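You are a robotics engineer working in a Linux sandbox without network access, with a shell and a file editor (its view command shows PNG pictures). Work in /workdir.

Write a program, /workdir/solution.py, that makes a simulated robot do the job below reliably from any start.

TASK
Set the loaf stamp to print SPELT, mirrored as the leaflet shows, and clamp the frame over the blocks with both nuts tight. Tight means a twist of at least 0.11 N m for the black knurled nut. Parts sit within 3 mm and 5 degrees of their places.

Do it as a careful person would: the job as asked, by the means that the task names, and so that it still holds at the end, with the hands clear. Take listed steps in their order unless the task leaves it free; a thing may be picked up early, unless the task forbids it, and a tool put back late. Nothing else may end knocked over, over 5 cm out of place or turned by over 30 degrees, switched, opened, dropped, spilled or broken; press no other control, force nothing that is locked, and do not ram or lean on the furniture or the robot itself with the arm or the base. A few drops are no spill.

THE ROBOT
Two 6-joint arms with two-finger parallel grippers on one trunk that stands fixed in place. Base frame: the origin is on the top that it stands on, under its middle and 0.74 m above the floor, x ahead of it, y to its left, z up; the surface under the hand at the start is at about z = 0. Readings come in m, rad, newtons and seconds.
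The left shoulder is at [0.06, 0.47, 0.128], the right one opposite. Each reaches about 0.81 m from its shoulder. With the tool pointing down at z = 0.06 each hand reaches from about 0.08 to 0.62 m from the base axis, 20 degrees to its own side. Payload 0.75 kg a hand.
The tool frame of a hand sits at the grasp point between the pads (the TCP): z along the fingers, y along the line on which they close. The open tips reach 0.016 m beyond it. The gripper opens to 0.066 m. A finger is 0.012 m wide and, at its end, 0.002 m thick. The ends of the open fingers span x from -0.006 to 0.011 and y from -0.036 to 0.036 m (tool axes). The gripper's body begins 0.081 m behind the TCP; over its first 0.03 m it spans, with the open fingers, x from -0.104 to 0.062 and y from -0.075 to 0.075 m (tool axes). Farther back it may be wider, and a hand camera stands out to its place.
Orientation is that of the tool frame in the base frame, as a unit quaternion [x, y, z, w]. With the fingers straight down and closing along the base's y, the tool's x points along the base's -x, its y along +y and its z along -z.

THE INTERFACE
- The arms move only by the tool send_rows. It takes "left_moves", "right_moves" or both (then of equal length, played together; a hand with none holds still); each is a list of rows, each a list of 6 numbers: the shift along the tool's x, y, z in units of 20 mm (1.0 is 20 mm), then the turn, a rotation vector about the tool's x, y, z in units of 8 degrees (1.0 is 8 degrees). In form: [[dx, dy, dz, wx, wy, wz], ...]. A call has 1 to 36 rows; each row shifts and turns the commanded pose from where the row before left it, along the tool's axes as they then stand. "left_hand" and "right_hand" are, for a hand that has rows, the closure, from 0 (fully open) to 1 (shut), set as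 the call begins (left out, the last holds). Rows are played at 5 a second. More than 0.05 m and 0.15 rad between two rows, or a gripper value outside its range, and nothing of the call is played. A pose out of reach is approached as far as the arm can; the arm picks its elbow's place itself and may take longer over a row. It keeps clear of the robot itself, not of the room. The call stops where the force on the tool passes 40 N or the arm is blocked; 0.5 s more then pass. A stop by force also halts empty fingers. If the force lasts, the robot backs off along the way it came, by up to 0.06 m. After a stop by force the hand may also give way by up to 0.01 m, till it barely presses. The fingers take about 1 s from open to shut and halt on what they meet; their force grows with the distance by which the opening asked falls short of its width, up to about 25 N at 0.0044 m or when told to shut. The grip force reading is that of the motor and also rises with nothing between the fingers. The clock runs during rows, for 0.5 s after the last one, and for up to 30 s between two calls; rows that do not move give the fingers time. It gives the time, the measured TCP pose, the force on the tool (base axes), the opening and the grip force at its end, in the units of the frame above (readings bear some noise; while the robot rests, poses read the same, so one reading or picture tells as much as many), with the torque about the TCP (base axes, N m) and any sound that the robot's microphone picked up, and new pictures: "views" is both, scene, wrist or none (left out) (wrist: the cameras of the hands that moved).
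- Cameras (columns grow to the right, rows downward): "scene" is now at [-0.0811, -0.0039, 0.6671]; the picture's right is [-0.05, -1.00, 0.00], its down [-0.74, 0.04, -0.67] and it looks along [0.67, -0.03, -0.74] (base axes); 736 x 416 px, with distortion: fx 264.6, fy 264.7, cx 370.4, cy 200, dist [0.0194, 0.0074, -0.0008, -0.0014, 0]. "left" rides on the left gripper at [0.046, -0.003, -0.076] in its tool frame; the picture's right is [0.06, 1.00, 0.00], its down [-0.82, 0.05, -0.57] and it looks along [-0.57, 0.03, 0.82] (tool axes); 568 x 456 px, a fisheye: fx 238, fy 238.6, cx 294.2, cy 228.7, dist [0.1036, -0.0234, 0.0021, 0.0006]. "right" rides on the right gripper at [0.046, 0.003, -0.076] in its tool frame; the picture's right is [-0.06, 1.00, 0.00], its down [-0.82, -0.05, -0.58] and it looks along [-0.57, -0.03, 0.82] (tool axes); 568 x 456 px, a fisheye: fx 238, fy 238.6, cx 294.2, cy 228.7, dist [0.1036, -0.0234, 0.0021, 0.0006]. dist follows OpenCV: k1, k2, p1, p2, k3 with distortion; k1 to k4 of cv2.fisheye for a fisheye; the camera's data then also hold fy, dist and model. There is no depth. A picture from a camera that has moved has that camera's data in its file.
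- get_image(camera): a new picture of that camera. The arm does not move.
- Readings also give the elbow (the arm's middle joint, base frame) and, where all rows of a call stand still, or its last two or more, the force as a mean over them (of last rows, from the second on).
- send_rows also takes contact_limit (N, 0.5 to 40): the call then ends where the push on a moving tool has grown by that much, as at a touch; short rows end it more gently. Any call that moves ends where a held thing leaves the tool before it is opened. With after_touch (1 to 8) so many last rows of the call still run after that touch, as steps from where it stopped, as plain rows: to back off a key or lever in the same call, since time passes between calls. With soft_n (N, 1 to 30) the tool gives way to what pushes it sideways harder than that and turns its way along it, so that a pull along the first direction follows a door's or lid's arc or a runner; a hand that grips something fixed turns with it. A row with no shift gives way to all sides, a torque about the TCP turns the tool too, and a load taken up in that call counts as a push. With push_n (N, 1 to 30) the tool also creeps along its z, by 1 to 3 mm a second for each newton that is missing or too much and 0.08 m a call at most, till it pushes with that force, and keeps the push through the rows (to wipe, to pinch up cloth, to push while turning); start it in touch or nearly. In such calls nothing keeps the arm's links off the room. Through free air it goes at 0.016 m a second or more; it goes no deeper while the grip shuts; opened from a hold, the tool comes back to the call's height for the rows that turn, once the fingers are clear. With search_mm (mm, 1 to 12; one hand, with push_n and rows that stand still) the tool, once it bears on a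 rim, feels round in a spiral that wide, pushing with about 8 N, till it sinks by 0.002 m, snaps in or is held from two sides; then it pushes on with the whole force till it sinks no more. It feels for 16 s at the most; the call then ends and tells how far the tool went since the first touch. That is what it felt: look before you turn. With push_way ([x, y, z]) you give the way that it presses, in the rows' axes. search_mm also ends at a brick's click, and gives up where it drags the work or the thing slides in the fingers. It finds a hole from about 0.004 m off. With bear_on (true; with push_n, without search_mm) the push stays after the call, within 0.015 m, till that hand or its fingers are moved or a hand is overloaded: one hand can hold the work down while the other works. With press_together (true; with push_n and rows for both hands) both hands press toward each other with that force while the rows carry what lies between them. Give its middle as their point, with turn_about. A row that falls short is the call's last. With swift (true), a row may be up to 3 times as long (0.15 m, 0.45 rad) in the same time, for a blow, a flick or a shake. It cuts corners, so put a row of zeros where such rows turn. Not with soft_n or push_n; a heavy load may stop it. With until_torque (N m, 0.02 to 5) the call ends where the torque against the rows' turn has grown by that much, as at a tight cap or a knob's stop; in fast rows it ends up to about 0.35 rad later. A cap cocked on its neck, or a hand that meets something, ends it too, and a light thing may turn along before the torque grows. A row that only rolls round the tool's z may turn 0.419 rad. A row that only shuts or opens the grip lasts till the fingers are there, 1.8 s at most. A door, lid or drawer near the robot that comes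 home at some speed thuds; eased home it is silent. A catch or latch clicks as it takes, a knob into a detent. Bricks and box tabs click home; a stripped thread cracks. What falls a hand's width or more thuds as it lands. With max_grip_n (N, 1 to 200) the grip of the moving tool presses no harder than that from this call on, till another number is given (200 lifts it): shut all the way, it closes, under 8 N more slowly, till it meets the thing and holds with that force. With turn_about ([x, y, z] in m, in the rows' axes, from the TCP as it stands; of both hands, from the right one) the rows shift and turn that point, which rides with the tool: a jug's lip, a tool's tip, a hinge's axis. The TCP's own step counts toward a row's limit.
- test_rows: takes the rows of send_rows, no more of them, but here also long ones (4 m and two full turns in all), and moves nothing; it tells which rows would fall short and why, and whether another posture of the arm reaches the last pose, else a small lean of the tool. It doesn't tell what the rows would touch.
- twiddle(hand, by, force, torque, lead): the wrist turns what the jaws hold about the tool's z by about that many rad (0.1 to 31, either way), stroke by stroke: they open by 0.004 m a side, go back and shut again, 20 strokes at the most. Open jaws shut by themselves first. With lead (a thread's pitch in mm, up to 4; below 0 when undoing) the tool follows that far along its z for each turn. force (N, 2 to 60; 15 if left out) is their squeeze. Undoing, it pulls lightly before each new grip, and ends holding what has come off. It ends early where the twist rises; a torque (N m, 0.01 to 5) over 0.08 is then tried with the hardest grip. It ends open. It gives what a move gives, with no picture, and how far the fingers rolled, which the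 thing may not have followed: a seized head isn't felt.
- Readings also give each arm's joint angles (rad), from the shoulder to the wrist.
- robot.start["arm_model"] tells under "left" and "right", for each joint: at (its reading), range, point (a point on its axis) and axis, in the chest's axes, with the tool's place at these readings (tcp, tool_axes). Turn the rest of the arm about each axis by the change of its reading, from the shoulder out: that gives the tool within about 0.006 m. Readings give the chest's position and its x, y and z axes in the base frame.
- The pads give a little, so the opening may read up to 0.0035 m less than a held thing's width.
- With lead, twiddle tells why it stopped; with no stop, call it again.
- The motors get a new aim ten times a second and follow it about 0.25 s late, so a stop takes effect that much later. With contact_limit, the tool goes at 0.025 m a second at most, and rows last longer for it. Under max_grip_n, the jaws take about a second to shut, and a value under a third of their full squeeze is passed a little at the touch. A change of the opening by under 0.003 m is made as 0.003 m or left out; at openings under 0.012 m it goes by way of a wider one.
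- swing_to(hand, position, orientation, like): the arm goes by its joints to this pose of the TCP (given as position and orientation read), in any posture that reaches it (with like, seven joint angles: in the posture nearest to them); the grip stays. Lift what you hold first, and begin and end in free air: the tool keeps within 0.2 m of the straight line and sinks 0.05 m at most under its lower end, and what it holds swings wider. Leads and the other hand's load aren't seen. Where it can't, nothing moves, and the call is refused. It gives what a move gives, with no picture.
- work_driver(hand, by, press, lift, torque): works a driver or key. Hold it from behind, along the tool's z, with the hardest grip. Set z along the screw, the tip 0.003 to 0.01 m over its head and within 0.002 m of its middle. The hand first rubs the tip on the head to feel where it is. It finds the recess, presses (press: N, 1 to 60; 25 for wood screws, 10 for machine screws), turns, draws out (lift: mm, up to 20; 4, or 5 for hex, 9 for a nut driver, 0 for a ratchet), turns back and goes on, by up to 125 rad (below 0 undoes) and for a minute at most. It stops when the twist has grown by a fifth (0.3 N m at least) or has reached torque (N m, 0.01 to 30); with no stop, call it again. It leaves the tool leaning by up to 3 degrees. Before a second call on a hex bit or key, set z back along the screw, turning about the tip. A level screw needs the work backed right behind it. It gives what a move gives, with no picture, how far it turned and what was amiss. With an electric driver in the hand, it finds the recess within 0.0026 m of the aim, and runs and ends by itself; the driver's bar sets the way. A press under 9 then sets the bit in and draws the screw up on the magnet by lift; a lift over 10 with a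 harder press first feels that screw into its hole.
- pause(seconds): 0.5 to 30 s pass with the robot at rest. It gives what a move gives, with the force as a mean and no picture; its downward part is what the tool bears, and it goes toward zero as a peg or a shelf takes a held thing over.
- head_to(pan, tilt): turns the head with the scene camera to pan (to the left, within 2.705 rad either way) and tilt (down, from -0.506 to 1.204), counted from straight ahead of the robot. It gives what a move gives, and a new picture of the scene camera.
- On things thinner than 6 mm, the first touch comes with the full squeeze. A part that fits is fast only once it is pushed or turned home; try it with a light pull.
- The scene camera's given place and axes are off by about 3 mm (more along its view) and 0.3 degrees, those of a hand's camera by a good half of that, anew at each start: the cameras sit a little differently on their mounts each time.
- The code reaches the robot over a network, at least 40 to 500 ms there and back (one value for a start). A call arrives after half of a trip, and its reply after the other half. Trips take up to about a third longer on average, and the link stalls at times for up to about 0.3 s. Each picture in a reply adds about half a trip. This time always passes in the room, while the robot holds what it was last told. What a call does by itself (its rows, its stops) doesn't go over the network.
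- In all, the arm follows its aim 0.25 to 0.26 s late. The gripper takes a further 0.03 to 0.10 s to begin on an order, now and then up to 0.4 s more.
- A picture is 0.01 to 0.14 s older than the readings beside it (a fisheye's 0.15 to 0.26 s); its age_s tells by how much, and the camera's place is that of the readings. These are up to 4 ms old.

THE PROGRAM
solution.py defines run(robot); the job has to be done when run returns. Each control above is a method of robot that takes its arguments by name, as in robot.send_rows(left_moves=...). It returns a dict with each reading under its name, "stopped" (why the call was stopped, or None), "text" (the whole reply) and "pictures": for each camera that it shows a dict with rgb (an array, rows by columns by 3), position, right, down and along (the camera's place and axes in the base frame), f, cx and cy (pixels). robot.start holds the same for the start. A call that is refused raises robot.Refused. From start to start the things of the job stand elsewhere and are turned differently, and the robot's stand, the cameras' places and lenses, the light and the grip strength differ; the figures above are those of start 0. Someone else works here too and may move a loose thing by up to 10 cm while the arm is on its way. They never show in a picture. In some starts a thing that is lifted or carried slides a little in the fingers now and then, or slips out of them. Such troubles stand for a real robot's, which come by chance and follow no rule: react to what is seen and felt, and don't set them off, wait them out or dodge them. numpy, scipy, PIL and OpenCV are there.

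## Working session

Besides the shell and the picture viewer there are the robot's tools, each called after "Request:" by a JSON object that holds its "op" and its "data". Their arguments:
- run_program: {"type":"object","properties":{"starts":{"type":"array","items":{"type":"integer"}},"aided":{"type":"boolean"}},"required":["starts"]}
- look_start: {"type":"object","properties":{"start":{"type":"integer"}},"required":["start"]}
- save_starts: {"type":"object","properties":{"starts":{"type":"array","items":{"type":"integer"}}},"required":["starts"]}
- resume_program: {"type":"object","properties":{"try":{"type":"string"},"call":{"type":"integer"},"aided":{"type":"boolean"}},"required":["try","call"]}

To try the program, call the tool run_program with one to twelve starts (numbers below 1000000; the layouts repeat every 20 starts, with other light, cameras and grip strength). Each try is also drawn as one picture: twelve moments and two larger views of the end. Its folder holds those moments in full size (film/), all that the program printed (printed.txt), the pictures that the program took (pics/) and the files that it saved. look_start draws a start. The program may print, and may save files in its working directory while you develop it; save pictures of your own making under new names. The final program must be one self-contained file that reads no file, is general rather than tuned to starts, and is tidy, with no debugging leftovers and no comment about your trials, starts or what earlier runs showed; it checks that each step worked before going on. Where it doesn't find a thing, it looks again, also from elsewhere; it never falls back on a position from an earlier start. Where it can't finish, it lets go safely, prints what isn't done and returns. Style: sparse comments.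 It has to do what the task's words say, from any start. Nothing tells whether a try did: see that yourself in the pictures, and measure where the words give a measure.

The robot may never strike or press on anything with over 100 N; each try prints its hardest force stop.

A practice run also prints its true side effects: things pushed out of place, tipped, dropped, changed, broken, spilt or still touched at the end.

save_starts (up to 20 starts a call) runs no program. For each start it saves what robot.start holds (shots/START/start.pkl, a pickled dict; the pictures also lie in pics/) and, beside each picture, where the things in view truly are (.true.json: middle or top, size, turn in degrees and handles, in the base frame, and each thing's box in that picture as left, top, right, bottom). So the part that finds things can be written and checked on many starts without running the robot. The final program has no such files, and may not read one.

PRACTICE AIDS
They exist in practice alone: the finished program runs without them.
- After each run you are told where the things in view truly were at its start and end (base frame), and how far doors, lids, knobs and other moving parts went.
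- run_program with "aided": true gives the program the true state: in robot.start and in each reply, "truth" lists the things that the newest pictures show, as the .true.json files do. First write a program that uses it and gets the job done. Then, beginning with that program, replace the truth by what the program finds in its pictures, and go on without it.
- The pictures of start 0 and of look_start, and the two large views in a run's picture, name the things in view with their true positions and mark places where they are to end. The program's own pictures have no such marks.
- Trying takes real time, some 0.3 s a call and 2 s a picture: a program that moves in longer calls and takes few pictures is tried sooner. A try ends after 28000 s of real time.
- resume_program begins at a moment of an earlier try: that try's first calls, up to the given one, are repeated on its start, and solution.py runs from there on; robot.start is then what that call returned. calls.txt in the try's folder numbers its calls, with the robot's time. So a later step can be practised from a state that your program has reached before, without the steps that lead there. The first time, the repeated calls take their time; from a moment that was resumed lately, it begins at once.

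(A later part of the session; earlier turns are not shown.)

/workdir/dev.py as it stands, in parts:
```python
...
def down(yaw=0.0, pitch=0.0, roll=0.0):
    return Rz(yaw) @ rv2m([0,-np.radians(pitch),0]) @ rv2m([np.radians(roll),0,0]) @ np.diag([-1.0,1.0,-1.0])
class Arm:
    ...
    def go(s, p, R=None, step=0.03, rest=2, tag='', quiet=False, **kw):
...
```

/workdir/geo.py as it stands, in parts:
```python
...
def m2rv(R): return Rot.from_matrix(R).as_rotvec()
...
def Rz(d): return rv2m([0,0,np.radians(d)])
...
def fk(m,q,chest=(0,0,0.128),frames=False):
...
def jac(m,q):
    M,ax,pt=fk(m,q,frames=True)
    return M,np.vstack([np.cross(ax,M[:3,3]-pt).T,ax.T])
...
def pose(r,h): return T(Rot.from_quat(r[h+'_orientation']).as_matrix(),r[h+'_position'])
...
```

```bash
cd /workdir; cat > fr.py <<'EOF'
from geo import *
np.set_printoptions(precision=1,suppress=True,linewidth=170)
def qread(m,r,h):
    q=np.array(r[h+'_joint angles'])[J]; M,Jm=jac(m,q); P=pose(r,h)
    W=np.r_[[1/1e-4]*3,[1/7e-4]*3]; e=np.r_[P[:3,3]-M[:3,3],m2rv(P[:3,:3]@M[:3,:3].T)]
    A=np.vstack([Jm*W[:,None],np.eye(6)/6e-4]); return q+np.linalg.lstsq(A,np.r_[e*W,np.zeros(6)],rcond=None)[0]
for s in (3,15):
  st,log=pickle.load(open(f'runs/006_start{s}/out.pkl','rb'))
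  for h in ('left','right'):
    m=st['arm_model'][h]; L=[l for l in log if l['h']==h]
    X={k:[] for k in('near','more','wait')}
    for i,l in enumerate(L):
        q=qread(m,l['r'],h); _,ax,pt=fk(m,q,frames=True)
        if l['tag']=='near': sg=np.sign(l['qs'][-1]-l['qs'][0])
        if l['tag']!='far': X[l['tag']].append(np.r_[(l['qs'][-1]-q)*1e3,sg,np.hypot(*(pt[4]-pt[1])[:2])*1e3,np.hypot(*(pt[4]-pt[2])[:2])*1e3])
    print(s,h)
    for k,x in X.items():
        x=np.array(x); print(' ',k,' | '.join('%.1f(%.1f) %.1f(%.1f)'%(x[x[:,6+j]>0,j].mean(),x[x[:,6+j]>0,j].std(),x[x[:,6+j]<0,j].mean(),x[x[:,6+j]<0,j].std()) for j in range(6)))
    if s==3 and h=='left':
        x=np.array(X['near']); print(x[np.lexsort((x[:,12],x[:,7]))])
EOF
python3 fr.py
```

```text
3 left
  near 1.2(1.8) -2.1(1.9) | -4.6(3.2) -40.7(6.4) | 7.3(2.9) -8.7(3.9) | 4.9(2.5) -0.2(1.7) | -1.3(3.0) -5.3(3.1) | 1.2(3.2) -5.2(3.4)
  more 1.0(1.4) -1.7(1.6) | -4.2(3.0) -40.4(6.0) | 6.3(3.3) -8.1(3.4) | 4.4(2.5) 0.7(2.2) | -0.9(2.5) -5.9(3.4) | 0.9(2.8) -4.2(3.6)
  wait 0.5(1.9) -1.5(1.6) | -4.6(3.0) -39.9(5.9) | 5.7(3.4) -7.0(3.4) | 4.1(2.8) 0.6(2.3) | -1.0(2.4) -5.6(3.4) | 0.7(2.9) -4.2(3.6)
[[ -1.3 -32.4   8.    7.   -5.5  -7.3   1.   -1.    1.    1.   -1.    1.  324.1 282.1]
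 [ -5.8 -31.6   3.6   2.6  -5.9  -6.8  -1.   -1.    1.   -1.   -1.   -1.  330.7 282.5]
 [  3.4 -37.5  10.4  -3.4  -3.7  -0.4   1.   -1.    1.   -1.    1.   -1.  374.4 288.8]
 [ -2.5 -37.7   7.1   2.4  -4.9  -4.   -1.   -1.    1.    1.   -1.   -1.  401.  289.7]
 [ -4.6 -41.3   8.6   9.3   0.4 -11.1  -1.   -1.    1.    1.    1.   -1.  409.7 285.6]
 [  1.9 -38.9  -7.9   3.9  -4.9   0.2   1.   -1.   -1.    1.    1.    1.  423.9 292.8]
 [  0.8 -43.1   8.9  -1.8  -1.5   1.2   1.   -1.    1.   -1.    1.    1.  428.2 290.7]
 [ -0.1 -44.    7.3   1.6   1.3   4.8  -1.   -1.    1.    1.    1.    1.  463.4 294.9]
 [ -0.8 -46.7  11.8  -2.   -9.8  -1.7  -1.   -1.    1.   -1.   -1.   -1.  467.5 292.7]
 [  2.  -54.2   8.7   0.3  -1.2  -7.1   1.   -1.    1.   -1.    1.   -1.  554.4 299.5]
 [  1.7   0.3 -12.1  -1.6  -0.5   3.6   1.    1.   -1.   -1.    1.    1.  286.6 287. ]
 [ -2.2   0.  -11.5   7.5  -2.8  -3.2   1.    1.   -1.    1.   -1.    1.  308.5 289.3]
 [ -1.3   0.1   3.3  -0.9  -0.4   0.8  -1.    1.    1.   -1.   -1.    1.  320.  290.1]
 [  3.4  -3.7  -9.2   0.2  -5.6  -2.7   1.    1.   -1.   -1.   -1.   -1.  330.3 288.7]
 [  2.1  -4.9 -11.2   6.1  -5.5   5.    1.    1.   -1.    1.   -1.    1.  397.1 293.4]
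 [ -1.9  -4.1 -10.4   0.4   1.8   2.4  -1.    1.   -1.   -1.    1.    1.  421.7 290.9]
 [ -0.   -5.7  -8.    4.7  -6.7   0.8   1.    1.   -1.    1.   -1.    1.  432.3 293.3]
 [ -3.3  -8.1  -3.5   1.3 -10.7   3.6  -1.    1.   -1.   -1.   -1.    1.  453.9 296.6]
 [ -2.6  -4.7  -9.3   1.5  -0.4  -7.9  -1.    1.   -1.   -1.    1.   -1.  457.5 294.3]
 [  0.5  -6.2   2.4   1.2  -0.6   0.4  -1.    1.    1.    1.   -1.    1.  460.1 297. ]
 [  0.4  -7.9 -13.2   0.9   2.1   3.5  -1.    1.   -1.   -1.    1.    1.  533.  299.9]
 [ -3.1 -10.1   0.9   5.   -8.1   1.1  -1.    1.   -1.    1.    1.    1.  537.6 299.1]]
3 right
  near 3.1(1.9) -1.8(0.9) | -0.9(3.3) -39.2(4.9) | -0.1(2.4) -16.6(3.4) | 3.1(2.9) -1.9(2.6) | 5.9(3.1) -0.7(2.2) | 4.1(2.9) -2.9(1.5)
  more 2.4(1.3) -2.3(1.2) | -0.4(2.3) -39.0(5.7) | -2.7(3.7) -16.5(2.4) | 1.7(0.8) -0.6(2.6) | 5.3(3.0) 1.1(2.7) | 1.7(3.7) -3.5(1.1)
  wait 2.1(1.3) -2.2(1.2) | -1.3(2.7) -38.4(5.6) | -3.2(3.6) -14.8(2.6) | 1.3(0.9) -0.6(2.5) | 4.8(2.9) 1.1(2.8) | 1.7(3.8) -2.9(1.6)
15 left
  near 2.1(1.1) -2.6(1.2) | -4.0(3.4) -40.3(6.1) | 5.9(2.6) -8.9(3.4) | 4.2(1.9) -0.0(1.8) | 1.3(2.8) -7.1(2.7) | 1.5(2.8) -5.1(2.5)
  more 1.7(0.8) -2.5(0.9) | -4.1(3.9) -39.8(5.1) | 3.9(3.1) -7.2(3.8) | 4.8(2.1) -0.2(1.2) | 0.4(3.1) -6.6(3.1) | 1.6(2.8) -5.4(2.6)
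  wait 1.3(1.1) -2.5(0.9) | -5.3(2.5) -39.1(5.3) | 3.3(3.1) -5.8(3.0) | 4.9(1.9) 0.0(1.3) | -0.4(2.7) -6.2(2.8) | 1.0(3.0) -5.4(2.6)
15 right
  near 2.9(1.8) -0.7(1.3) | -2.5(3.3) -38.8(5.9) | -1.3(3.1) -15.1(3.7) | 3.8(2.6) -2.2(2.4) | 4.9(3.4) -0.1(3.4) | 4.2(2.6) -1.7(3.0)
  more 2.5(1.7) -1.3(1.4) | -0.6(3.6) -39.0(5.5) | -2.3(5.2) -15.1(3.3) | 2.1(1.9) -2.8(2.0) | 5.8(3.1) 1.1(4.2) | 4.0(2.2) -2.3(1.6)
  wait 2.5(1.6) -1.2(1.4) | -0.9(3.4) -38.5(5.3) | -2.9(5.2) -14.5(3.3) | 2.0(1.8) -2.4(1.8) | 5.7(3.2) 1.2(4.4) | 3.9(2.1) -1.9(2.0)
```

```bash
cd /workdir; cat >> fr.py <<'EOF'
st,log=pickle.load(open(f'runs/006_start3/out.pkl','rb'));h='left';m=st['arm_model'][h]; L=[l for l in log if l['h']==h]
for i in range(0,len(L),4):
    a,b,c=L[i+1:i+4]; sg=np.sign(b['qs'][-1]-b['qs'][0])
    qa,qb,qc=[qread(m,x['r'],h) for x in (a,b,c)]
    print('resp',(qb-qa)*sg*1e3,'creep',(qc-qb)*sg*1e3,' cmd dp',(fk(m,b['qs'][-1])-fk(m,b['qs'][0]))[:3,3]*1e3,'got',(pose(b['r'],h)-pose(a['r'],h))[:3,3]*1e3,(pose(c['r'],h)-pose(b['r'],h))[:3,3]*1e3)
EOF
python3 fr.py | tail -22
```

```text
resp [0.4 4.  3.6 0.2 5.3 5.3] creep [ 0.1  0.7  1.5  0.   0.7 -0. ]  cmd dp [ 0.8  0.6 -1.8] got [ 0.   0.4 -1.1] [0.1 0.  0.1]
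resp [ 0.8  0.7  1.1  0.1  0.3 -0.3] creep [ 0.3  0.   0.3 -0.2 -0.   0.2]  cmd dp [-0.   0.9  0.8] got [0.  0.4 0. ] [-0.1  0.1 -0.1]
resp [-0.1  5.4  3.9  3.8  0.4  6.8] creep [-0.  -0.5 -0.   0.6  1.8 -0.1]  cmd dp [ 0.2 -1.5 -1.1] got [ 0.3 -1.5 -1. ] [ 0.1 -0.3  0.2]
resp [ 3.4  3.8 -0.1  6.8 -2.   1.3] creep [ 0.4 -0.1  0.   1.3 -0.2 -0.1]  cmd dp [ 0.4  0.  -1.8] got [ 0.6  0.  -2.2] [0. 0. 0.]
resp [ 0.2  5.6  1.5  4.5 -0.   5.7] creep [-0.   0.6  0.4 -0.  -0.4  0. ]  cmd dp [ 0.3  0.7 -2.5] got [ 0.6  0.7 -2.2] [-0.1  0.1 -0.3]
resp [0.6 5.5 3.7 1.  0.3 0.8] creep [ 0.5 -0.4  0.4 -0.5 -0.7  0.9]  cmd dp [ 0.4 -0.4 -0.6] got [ 0.9 -0.7 -0.5] [ 0.1 -0.3  0.2]
resp [ 0.1  3.5  0.7 -0.8  3.9 -0.2] creep [ 0.2  1.9  1.4 -0.1 -0.1  0.1]  cmd dp [-1.2  0.3  1.2] got [-1.   0.3  1.2] [-0.3  0.   0.4]
resp [4.  5.5 3.4 4.2 1.9 0.6] creep [ 0.3  0.1  1.   0.3  0.4 -0.1]  cmd dp [ 0.9 -1.  -0.8] got [ 0.5 -1.5 -0.9] [ 0.2 -0.3  0.2]
resp [ 1.1  5.4  5.3 -0.1 -0.1  1.6] creep [ 2.4  0.7  1.1 -0.2  0.9  1.3]  cmd dp [ 0.4 -1.5 -0.7] got [ 0.8 -1.4 -0.1] [-0.2 -0.8  0.1]
resp [2.5 6.7 7.3 3.1 0.  5. ] creep [ 0.4  0.5 -0.1  0.3  0.3 -0.1]  cmd dp [-0.9  0.5  1.8] got [-1.4  0.5  1.5] [-0.1  0.   0.3]
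resp [-0.4  3.9  1.6 -0.2  2.2 -0.2] creep [0.5 0.5 0.6 0.2 1.2 0.2]  cmd dp [ 0.6 -1.4 -1.3] got [ 0.9 -0.3 -1.3] [ 0.2 -0.5  0. ]
resp [ 3.8 10.1  9.4  8.2  1.2 -1.8] creep [ 0.2  0.9  1.5 -0.1 -1.4 -0.1]  cmd dp [-1.3  0.5  0.9] got [-2.6  1.5  1. ] [-0.2  0.   0. ]
resp [ 0.3  1.8  5.4 -0.1  4.5  1. ] creep [ 0.1  0.1  1.4  0.1  0.2 -0.1]  cmd dp [ 0.1  0.3 -3.1] got [ 0.   0.4 -2.4] [-0.1  0.2 -0.4]
resp [-0.3  6.8  3.3  6.9  3.3  0.1] creep [ 0.   0.6  1.1  0.   0.4 -0. ]  cmd dp [0.3 0.9 1.4] got [0.7 1.  2.2] [-0.1  0.1  0. ]
resp [ 4.1  4.2  3.8 -0.   4.  13.6] creep [0.1 2.5 3.6 0.  1.1 0. ]  cmd dp [ 0.8  0.4 -1.4] got [ 1.4  1.2 -0.9] [ 0.5 -0.3  0. ]
resp [1.4 4.1 4.5 0.1 1.6 2.8] creep [-0.1  0.2  0.9  0.6 -0.3  0.1]  cmd dp [ 0.9  0.1 -1.2] got [ 1.1 -0.5 -0.3] [ 0.2 -0.2  0.1]
resp [1.9 1.2 4.5 0.2 1.3 1.4] creep [ 0.4  0.7  2.4  0.4 -0.1  0.1]  cmd dp [-0.5 -0.6  3. ] got [-0.1 -1.4  1.8] [ 0.2 -0.7  0.9]
resp [3.6 7.2 5.1 4.2 1.8 4.9] creep [-0.   0.9  0.9 -0.   0.  -0. ]  cmd dp [-0.7  1.   1.1] got [-0.8  1.7  1.5] [-0.2  0.2  0. ]
resp [ 1.6  2.1  0.1  0.4 -0.1  1.9] creep [ 0.4  0.1  0.1  0.2 -0.8  0.2]  cmd dp [-0.4  0.4  1. ] got [0.1 0.5 0.8] [-0.1  0.2  0.1]
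resp [0.2 8.7 6.4 0.9 0.3 3.5] creep [ 0.2 -0.1 -0.3 -0.1  1.2 -0.1]  cmd dp [-0.4  1.2  1.4] got [-0.9  1.4  2.2] [0.  0.2 0. ]
resp [0.4 6.4 3.4 4.  3.3 0.4] creep [-0.2 -0.2  0.2  0.3 -0.5 -0.1]  cmd dp [-0.8 -0.2  0.7] got [-0.9 -0.5  1. ] [-0.1  0.1 -0.1]
resp [3.5 6.7 5.2 1.3 0.4 2.2] creep [ 0.4 -0.1  0.5 -1.   0.2 -0.2]  cmd dp [ 1.3 -0.7 -1.4] got [ 2.3 -0.5 -1.5] [ 0.1 -0.2  0.2]
```

```bash
cd /workdir; df -h . | tail -1
cat > solution.py <<'EOF'
import sys; sys.path.insert(0,'/workdir')
from dev import *
def run(robot):
    log=[]
    try: work(robot,log)
    finally: pickle.dump((robot.start,log), open('out.pkl', 'wb'))
def work(robot,log):
    L, R = Arm(robot,'left',log), Arm(robot,'right',log)
    L.go([0.27,0.33,0.2],down(0),quiet=True); R.go([0.27,-0.33,0.2],down(0),quiet=True)
    r=robot.head_to(pan=0.0,tilt=0.95); log.append(dict(h='scene',r=r,tag='scene'))
    tr=r['truth']
    sy=[t for t in tr if 'stock' in t['name']][0]['centre'][1]
    odd=any(t.get('tilt',0)>5 and 'block' in t['name'] for t in tr)
    for A,sg in ((L,1),(R,-1)):
        A.go([0.36,max(0.06,sy*sg)*sg,0.14],down(0),views='wrist',tag='stock',quiet=True)
        for t in sorted(tr,key=lambda t:t['centre'][1]*sg):
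            if (t['centre'][1]-sy)*sg<0.03 or 'block' not in t['name']: continue
            if odd and t['tilt']<5: continue
            c=np.array(t['centre']); c[2]=0
            for yaw,back,z in ((0,.02,.11),(-90*sg,-.0,.1),(-45*sg,-.04,.1),(70*sg,0.0,.1)) if not odd else ((0,0,.16),(0,0,.09),(-90,0,.09),(-135,0,.09),(-180,0,.09),(-45,0,.09),(45,0,.09),(90,0,.09)):
                if sg<0 and c[0]>.43 and abs(yaw)<60: continue
                if A.go(c+Rz(yaw)@[-back,0,z],down(yaw),views='wrist',tag=t['name'],quiet=True): log[-1]['t']=t
            A.go(A.p+[0,0,.02],down(0),quiet=True)
        if not odd and sg>0:
            for x,y,yaw in ((.49,.2,0),(.49,.2,-90),(.48,.12,-90),(.49,.24,-45),(.49,.2,60),(.47,.15,0)):
                A.go([x,y,.07],down(yaw),views='wrist',tag='frame',quiet=True)
            A.go(A.p+[0,0,.07],down(0),quiet=True)
        if not odd and sg<0:
            t=min([t for t in tr if 'nut' in t['name']],key=lambda t:t['centre'][0]); c=np.array(t['centre'])
            for yaw,back in ((0,0),(0,.04),(90,-.04),(90,.03)):
                if A.go(c+Rz(yaw)@[-back,0,.075],down(yaw),views='wrist',tag='nut',quiet=True): log[-1]['t']=t
        A.go([0.27,0.33*sg,0.2],down(0),quiet=True)
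EOF
```

```text
/dev/vda        252G  1.8G   80G   3% /
```

Request:
{"op": "run_program", "data": {"starts": [3,11,15,0], "aided": true}}

```text
start 3: the program ran to its end; ended at 191 s after 63 calls; force stops 0; side effects: none; picture: runs/007_start3/film.png
truly, at the start (base frame, m): walnut stamp stock middle [0.365, 0.07, 0.038], turned -90.0 degrees; letter-p block middle [0.31, 0.27, 0.031], turned -90.0 degrees; wheat-ear block middle [0.398, 0.241, 0.031], turned 85.0 degrees; letter-t block middle [0.404, 0.363, 0.03], turned 76.0 degrees; letter-l block middle [0.31, -0.13, 0.03], turned -88.0 degrees; wheat-ear block middle [0.318, -0.242, 0.031], turned 170.0 degrees; letter-s block middle [0.418, -0.295, 0.031], turned -25.0 degrees; letter-e block middle [0.441, 0.315, 0.03], turned 84.0 degrees; keeper frame middle [0.49, 0.136, 0.016], turned 96.0 degrees; black knurled nut middle [0.363, -0.185, 0.019], turned 114.0 degrees; black knurled nut middle [0.518, -0.273, 0.019], turned -9.0 degrees; letter-y block middle [0.39, -0.13, 0.031], turned -94.0 degrees; loaf stamp board middle [0.37, 0.07, 0.006], turned -90.0 degrees; loaf stamp leaflet middle [0.645, -0.17, 0.133], turned -90.0 degrees; letter-o block middle [0.31, 0.335, 0.031], turned -93.0 degrees
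truly, at the end (base frame, m): walnut stamp stock middle [0.365, 0.07, 0.038], turned -90.0 degrees; letter-p block middle [0.31, 0.27, 0.031], turned -90.0 degrees; wheat-ear block middle [0.398, 0.241, 0.031], turned 85.0 degrees; letter-t block middle [0.404, 0.363, 0.03], turned 76.0 degrees; letter-l block middle [0.31, -0.13, 0.03], turned -88.0 degrees; wheat-ear block middle [0.318, -0.242, 0.031], turned 170.0 degrees; letter-s block middle [0.418, -0.295, 0.031], turned -25.0 degrees; letter-e block middle [0.441, 0.315, 0.03], turned 84.0 degrees; keeper frame middle [0.49, 0.136, 0.016], turned 96.0 degrees; black knurled nut middle [0.363, -0.185, 0.019], turned 114.0 degrees; black knurled nut middle [0.518, -0.273, 0.019], turned -9.0 degrees; letter-o block middle [0.31, 0.335, 0.031], turned -93.0 degrees; letter-y block middle [0.39, -0.13, 0.031], turned -94.0 degrees; loaf stamp board middle [0.37, 0.07, 0.006], turned -90.0 degrees; napkin middle [0.548, -0.566, 0.026], its own corners [[0.475, -0.494, 0.001], [0.531, -0.617, 0.001], [0.5, -0.658, 0.01], [0.69, -0.5, 0.003]], 23% lying open; loaf stamp leaflet middle [0.645, -0.17, 0.133], turned -90.0 degrees

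start 11: the program ran to its end; ended at 42 s after 14 calls; force stops 0; side effects: none; picture: runs/007_start11/film.png
truly, at the start (base frame, m): walnut stamp stock middle [0.365, 0.07, 0.038], turned -90.0 degrees; letter-p block middle [0.31, 0.27, 0.031], turned -90.0 degrees; wheat-ear block middle [0.379, 0.397, 0.031], turned 178.0 degrees; letter-t block middle [0.58, 0.231, 0.017], turned -98.0 degrees; letter-l block middle [0.327, -0.284, 0.03], turned 39.0 degrees; wheat-ear block middle [0.325, -0.113, 0.031], turned 39.0 degrees; letter-s block middle [0.362, -0.168, 0.031], turned 90.0 degrees; letter-e block middle [0.464, 0.388, 0.03], turned -46.0 degrees; keeper frame middle [0.485, 0.04, 0.016], turned -90.0 degrees; black knurled nut middle [0.47, -0.271, 0.019], turned 93.0 degrees; black knurled nut middle [0.441, -0.196, 0.019], turned -11.0 degrees; letter-y block middle [0.39, -0.13, 0.031], turned -94.0 degrees; loaf stamp board middle [0.37, 0.07, 0.006], turned -90.0 degrees; letter-o block middle [0.31, 0.335, 0.031], turned -93.0 degrees; loaf stamp leaflet middle [0.645, -0.17, 0.133], turned -90.0 degrees
truly, at the end (base frame, m): walnut stamp stock middle [0.365, 0.07, 0.038], turned -90.0 degrees; letter-p block middle [0.31, 0.27, 0.031], turned -90.0 degrees; wheat-ear block middle [0.379, 0.397, 0.031], turned 178.0 degrees; letter-t block middle [0.58, 0.231, 0.017], turned -98.0 degrees; letter-l block middle [0.327, -0.284, 0.03], turned 39.0 degrees; wheat-ear block middle [0.325, -0.113, 0.031], turned 39.0 degrees; letter-s block middle [0.362, -0.168, 0.031], turned 90.0 degrees; letter-e block middle [0.464, 0.388, 0.03], turned -46.0 degrees; keeper frame middle [0.485, 0.04, 0.016], turned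 -90.0 degrees; black knurled nut middle [0.47, -0.271, 0.019], turned 93.0 degrees; black knurled nut middle [0.441, -0.196, 0.019], turned -11.0 degrees; letter-o block middle [0.31, 0.335, 0.031], turned -93.0 degrees; letter-y block middle [0.39, -0.13, 0.031], turned -94.0 degrees; loaf stamp board middle [0.37, 0.07, 0.006], turned -90.0 degrees; loaf stamp leaflet middle [0.645, -0.17, 0.133], turned -90.0 degrees; napkin middle [0.548, -0.566, 0.026], its own corners [[0.475, -0.494, 0.001], [0.531, -0.618, 0.001], [0.5, -0.659, 0.01], [0.69, -0.5, 0.003]], 23% lying open
skip [0.58  0.231 0.16 ]
skip [0.58  0.231 0.11 ]

start 15: the program ran to its end; ended at 47 s after 15 calls; force stops 0; side effects: none; picture: runs/007_start15/film.png
truly, at the start (base frame, m): walnut stamp stock middle [0.365, -0.03, 0.038], turned -90.0 degrees; letter-p block middle [0.31, 0.17, 0.031], turned -90.0 degrees; wheat-ear block middle [0.489, 0.28, 0.031], turned 61.0 degrees; letter-t block middle [0.421, 0.201, 0.03], turned 67.0 degrees; letter-l block middle [0.31, -0.23, 0.03], turned -88.0 degrees; wheat-ear block middle [0.31, -0.295, 0.031], turned 88.0 degrees; letter-s block middle [0.371, -0.365, 0.031], turned -111.0 degrees; letter-e block middle [0.569, 0.217, 0.012], turned -152.0 degrees; keeper frame middle [0.485, -0.06, 0.016], turned -90.0 degrees; black knurled nut middle [0.391, -0.275, 0.019], turned -3.0 degrees; black knurled nut middle [0.454, -0.339, 0.019], turned 163.0 degrees; dark trug handle middle [0.425, 0.59, 0.008], turned -90.0 degrees; letter-y block middle [0.39, -0.23, 0.031], turned -94.0 degrees; trug middle [0.591, 0.597, 0.065], turned -90.0 degrees; loaf stamp leaflet middle [0.645, -0.27, 0.133], turned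 -90.0 degrees; loaf stamp board middle [0.37, -0.03, 0.006], turned -90.0 degrees
truly, at the end (base frame, m): walnut stamp stock middle [0.365, -0.03, 0.038], turned -90.0 degrees; letter-p block middle [0.31, 0.17, 0.031], turned -90.0 degrees; wheat-ear block middle [0.489, 0.28, 0.031], turned 61.0 degrees; letter-t block middle [0.421, 0.201, 0.03], turned 67.0 degrees; letter-l block middle [0.31, -0.23, 0.03], turned -88.0 degrees; wheat-ear block middle [0.31, -0.295, 0.031], turned 88.0 degrees; letter-s block middle [0.371, -0.365, 0.031], turned -111.0 degrees; letter-e block middle [0.569, 0.217, 0.012], turned -152.0 degrees; keeper frame middle [0.485, -0.06, 0.016], turned -90.0 degrees; black knurled nut middle [0.391, -0.275, 0.019], turned -3.0 degrees; black knurled nut middle [0.454, -0.339, 0.019], turned 163.0 degrees; letter-o block middle [0.31, 0.235, 0.031], turned -93.0 degrees; letter-y block middle [0.39, -0.23, 0.031], turned -94.0 degrees; dark trug handle middle [0.425, 0.59, 0.008], turned -90.0 degrees; loaf stamp board middle [0.37, -0.03, 0.006], turned -90.0 degrees; loaf stamp leaflet middle [0.645, -0.27, 0.133], turned -90.0 degrees
skip [0.569 0.217 0.16 ]

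start 0: the program ran to its end; ended at 44 s after 16 calls; force stops 0; side effects: none; picture: runs/007_start0/film.png
truly, at the start (base frame, m): walnut stamp stock middle [0.365, 0.07, 0.038], turned -90.0 degrees; letter-p block middle [0.324, 0.268, 0.031], turned 93.0 degrees; wheat-ear block middle [0.557, 0.279, 0.025], turned 88.0 degrees; letter-t block middle [0.524, 0.333, 0.03], turned 144.0 degrees; letter-l block middle [0.31, -0.13, 0.03], turned -88.0 degrees; wheat-ear block middle [0.31, -0.195, 0.031], turned 88.0 degrees; letter-s block middle [0.422, -0.228, 0.031], turned 9.0 degrees; letter-e block middle [0.444, 0.222, 0.03], turned 93.0 degrees; keeper frame middle [0.504, 0.057, 0.016], turned -91.0 degrees; black knurled nut middle [0.344, -0.273, 0.019], turned -132.0 degrees; black knurled nut middle [0.449, -0.152, 0.019], turned 109.0 degrees; letter-y block middle [0.39, -0.13, 0.031], turned -94.0 degrees; loaf stamp board middle [0.37, 0.07, 0.006], turned -90.0 degrees; letter-o block middle [0.31, 0.335, 0.031], turned -93.0 degrees; loaf stamp leaflet middle [0.645, -0.17, 0.133], turned -90.0 degrees
truly, at the end (base frame, m): walnut stamp stock middle [0.365, 0.07, 0.038], turned -90.0 degrees; letter-p block middle [0.324, 0.268, 0.031], turned 93.0 degrees; wheat-ear block middle [0.557, 0.279, 0.025], turned 88.0 degrees; letter-t block middle [0.524, 0.333, 0.03], turned 144.0 degrees; letter-l block middle [0.31, -0.13, 0.03], turned -88.0 degrees; wheat-ear block middle [0.31, -0.195, 0.031], turned 88.0 degrees; letter-s block middle [0.422, -0.228, 0.031], turned 9.0 degrees; letter-e block middle [0.444, 0.222, 0.03], turned 93.0 degrees; keeper frame middle [0.504, 0.057, 0.016], turned -91.0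 degrees; black knurled nut middle [0.344, -0.273, 0.019], turned -132.0 degrees; black knurled nut middle [0.449, -0.152, 0.019], turned 109.0 degrees; letter-o block middle [0.31, 0.335, 0.031], turned -93.0 degrees; letter-y block middle [0.39, -0.13, 0.031], turned -94.0 degrees; loaf stamp board middle [0.37, 0.07, 0.006], turned -90.0 degrees; napkin middle [0.548, -0.566, 0.026], its own corners [[0.475, -0.494, 0.001], [0.531, -0.617, 0.001], [0.5, -0.658, 0.01], [0.69, -0.5, 0.003]], 23% lying open; loaf stamp leaflet middle [0.645, -0.17, 0.133], turned -90.0 degrees
```

```bash
cd /workdir; ls; cat geo.py; cat dev.py; cat solution.py
```

```text
__pycache__
dev.py
fing.py
fr.py
geo.py
hid.pkl
mont.py
ov.py
pics
runs
shots
solution.py
start0
t1.py
t2.py
t3.py
vis0.py
import numpy as np, cv2, pickle, json
from scipy.spatial.transform import Rotation as Rot
def rv2m(v): return cv2.Rodrigues(np.asarray(v,float))[0]
def m2rv(R): return Rot.from_matrix(R).as_rotvec()
def T(R=None,p=None):
    M=np.eye(4)
    if R is not None: M[:3,:3]=R
    if p is not None: M[:3,3]=p
    return M
def inv(M): return T(M[:3,:3].T,-M[:3,:3].T@M[:3,3])
def ap(M,P): return np.asarray(P)@M[:3,:3].T+M[:3,3]
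def Rz(d): return rv2m([0,0,np.radians(d)])
J=[0,1,3,4,5,6]
def fk(m,q,chest=(0,0,0.128),frames=False):
    M=np.eye(4); ax=[];pt=[]
    for j,qq in zip(J,q):
        a=np.array(m['axis'][j]);a=a/np.linalg.norm(a);p=np.array(m['point'][j])
        ax.append(M[:3,:3]@a); pt.append(ap(M,p)+chest)
        R=rv2m(a*(qq-m['at'][j])); M=M@T(R,p-R@p)
    R0=Rot.from_matrix(np.array(m['tool_axes']).T).as_matrix()
    M=T(None,chest)@M@T(R0,m['tcp'])
    if frames: return M,np.array(ax),np.array(pt)
    return M
def jac(m,q):
    M,ax,pt=fk(m,q,frames=True)
    return M,np.vstack([np.cross(ax,M[:3,3]-pt).T,ax.T])
def ik(m,G,q):
    q=np.array(q,float)
    for _ in range(30):
        M,Jm=jac(m,q); e=np.r_[G[:3,3]-M[:3,3],m2rv(G[:3,:3]@M[:3,:3].T)]
        if np.abs(e).max()<1e-7: break
        d=np.linalg.solve(Jm,e); q+=d*min(1,0.4/np.abs(d).max())
    return q
def pose(r,h): return T(Rot.from_quat(r[h+'_orientation']).as_matrix(),r[h+'_position'])
def camT(p): return T(Rot.from_matrix(np.array([p['right'],p['down'],p['along']]).T).as_matrix(),p['position'])
def proj(p,X):
    X=np.asarray(X,float); d=p['dist']
    if p['model']=='fisheye':
        r=np.hypot(X[...,0],X[...,1])+1e-12; th=np.arctan2(r,X[...,2]); t2=th*th
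        s=th*(1+t2*(d[0]+t2*(d[1]+t2*(d[2]+t2*d[3]))))/r
        x,y=X[...,0]*s,X[...,1]*s
    else:
        a,b=X[...,0]/X[...,2],X[...,1]/X[...,2]; r2=a*a+b*b; k=1+r2*(d[0]+r2*(d[1]+r2*d[4]))
        x=a*k+2*d[2]*a*b+d[3]*(r2+2*a*a); y=b*k+d[2]*(r2+2*b*b)+2*d[3]*a*b
    return np.stack([p['f']*x+p['cx'],p['fy']*y+p['cy']],-1)
def rays(p,uv):
    uv=np.asarray(uv,float); x=(uv[...,0]-p['cx'])/p['f']; y=(uv[...,1]-p['cy'])/p['fy']; d=p['dist']
    if p['model']=='fisheye':
        r=np.hypot(x,y)+1e-12; th=r.copy()
        for _ in range(10):
            t2=th*th; th=r/(1+t2*(d[0]+t2*(d[1]+t2*(d[2]+t2*d[3]))))
        return np.stack([x/r*np.sin(th),y/r*np.sin(th),np.cos(th)],-1)
    a,b=x.copy(),y.copy()
    for _ in range(10):
        r2=a*a+b*b; k=1+r2*(d[0]+r2*(d[1]+r2*d[4]))
        a,b=(x-2*d[2]*a*b-d[3]*(r2+2*a*a))/k,(y-d[2]*(r2+2*b*b)-2*d[3]*a*b)/k
    v=np.stack([a,b,np.ones_like(a)],-1); return v/np.linalg.norm(v,axis=-1,keepdims=True)
def rectify(p,CO,x0,x1,y0,y1,z,res):
    xs=np.arange(x0,x1,res)+res/2; ys=np.arange(y1,y0,-res)-res/2
    X,Y=np.meshgrid(xs,ys); uv=proj(p,ap(CO,np.stack([X,Y,np.full_like(X,z)],-1))).astype(np.float32)
    return cv2.remap(p['rgb'],uv[...,0],uv[...,1],cv2.INTER_CUBIC)
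def save(f,im): cv2.imwrite(f,im[...,::-1])
import numpy as np, pickle
from geo import *
def down(yaw=0.0, pitch=0.0, roll=0.0):
    return Rz(yaw) @ rv2m([0,-np.radians(pitch),0]) @ rv2m([np.radians(roll),0,0]) @ np.diag([-1.0,1.0,-1.0])
class Arm:
    def __init__(s, robot, hand, log):
        s.r, s.h, s.log = robot, hand, log
        s.last = robot.start
        M = pose(s.last, hand); s.p, s.R = M[:3,3], M[:3,:3]
    def go(s, p, R=None, step=0.03, rest=2, tag='', quiet=False, **kw):
        p = np.array(p, float); R = s.R if R is None else R
        w = p - 0.2*R[:,2] - [0.06, 0.47 if s.h=='left' else -0.47, 0.128]
        if np.linalg.norm(w) > 0.597: print('skip', p); return
        rv = m2rv(s.R.T @ R)
        n = int(max(1, np.ceil(np.linalg.norm(p-s.p)/step), np.ceil(np.linalg.norm(rv)/0.14)))
        rows = []; Rc = s.R
        for i in range(n):
            rows.append(list(Rc.T @ (p-s.p)/n/0.02) + list(rv/n/np.radians(8)))
            Rc = Rc @ rv2m(rv/n)
        rows += [[0]*6]*rest
        s.last = s.r.send_rows(**{s.h+'_moves': rows}, **kw)
        s.p, s.R = p, R
        M = pose(s.last, s.h)
        if s.last['stopped'] or 'out of reach' in s.last['text']: raise RuntimeError(s.last['text'])
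        s.log.append(dict(h=s.h, cmd=T(R,p), r=s.last, tag=tag))
        if not quiet: print(s.h, tag, 'cmd', p.round(4), 'err mm', ((M[:3,3]-p)*1e3).round(1), 'deg', np.degrees(m2rv(M[:3,:3] @ R.T)).round(2), s.last['stopped'], s.last[s.h+'_contact_force'], s.last[s.h+'_width'], s.last['t'])
        return s.last
import sys; sys.path.insert(0,'/workdir')
from dev import *
def run(robot):
    log=[]
    try: work(robot,log)
    finally: pickle.dump((robot.start,log), open('out.pkl', 'wb'))
def work(robot,log):
    L, R = Arm(robot,'left',log), Arm(robot,'right',log)
    L.go([0.27,0.33,0.2],down(0),quiet=True); R.go([0.27,-0.33,0.2],down(0),quiet=True)
    r=robot.head_to(pan=0.0,tilt=0.95); log.append(dict(h='scene',r=r,tag='scene'))
    tr=r['truth']
    sy=[t for t in tr if 'stock' in t['name']][0]['centre'][1]
    odd=any(t.get('tilt',0)>5 and 'block' in t['name'] for t in tr)
    for A,sg in ((L,1),(R,-1)):
        A.go([0.36,max(0.06,sy*sg)*sg,0.14],down(0),views='wrist',tag='stock',quiet=True)
        for t in sorted(tr,key=lambda t:t['centre'][1]*sg):
            if (t['centre'][1]-sy)*sg<0.03 or 'block' not in t['name']: continue
            if odd and t['tilt']<5: continue
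            c=np.array(t['centre']); c[2]=0
            for yaw,back,z in ((0,.02,.11),(-90*sg,-.0,.1),(-45*sg,-.04,.1),(70*sg,0.0,.1)) if not odd else ((0,0,.16),(0,0,.09),(-90,0,.09),(-135,0,.09),(-180,0,.09),(-45,0,.09),(45,0,.09),(90,0,.09)):
                if sg<0 and c[0]>.43 and abs(yaw)<60: continue
                if A.go(c+Rz(yaw)@[-back,0,z],down(yaw),views='wrist',tag=t['name'],quiet=True): log[-1]['t']=t
            A.go(A.p+[0,0,.02],down(0),quiet=True)
        if not odd and sg>0:
            for x,y,yaw in ((.49,.2,0),(.49,.2,-90),(.48,.12,-90),(.49,.24,-45),(.49,.2,60),(.47,.15,0)):
                A.go([x,y,.07],down(yaw),views='wrist',tag='frame',quiet=True)
            A.go(A.p+[0,0,.07],down(0),quiet=True)
        if not odd and sg<0:
            t=min([t for t in tr if 'nut' in t['name']],key=lambda t:t['centre'][0]); c=np.array(t['centre'])
            for yaw,back in ((0,0),(0,.04),(90,-.04),(90,.03)):
                if A.go(c+Rz(yaw)@[-back,0,.075],down(yaw),views='wrist',tag='nut',quiet=True): log[-1]['t']=t
        A.go([0.27,0.33*sg,0.2],down(0),quiet=True)
```

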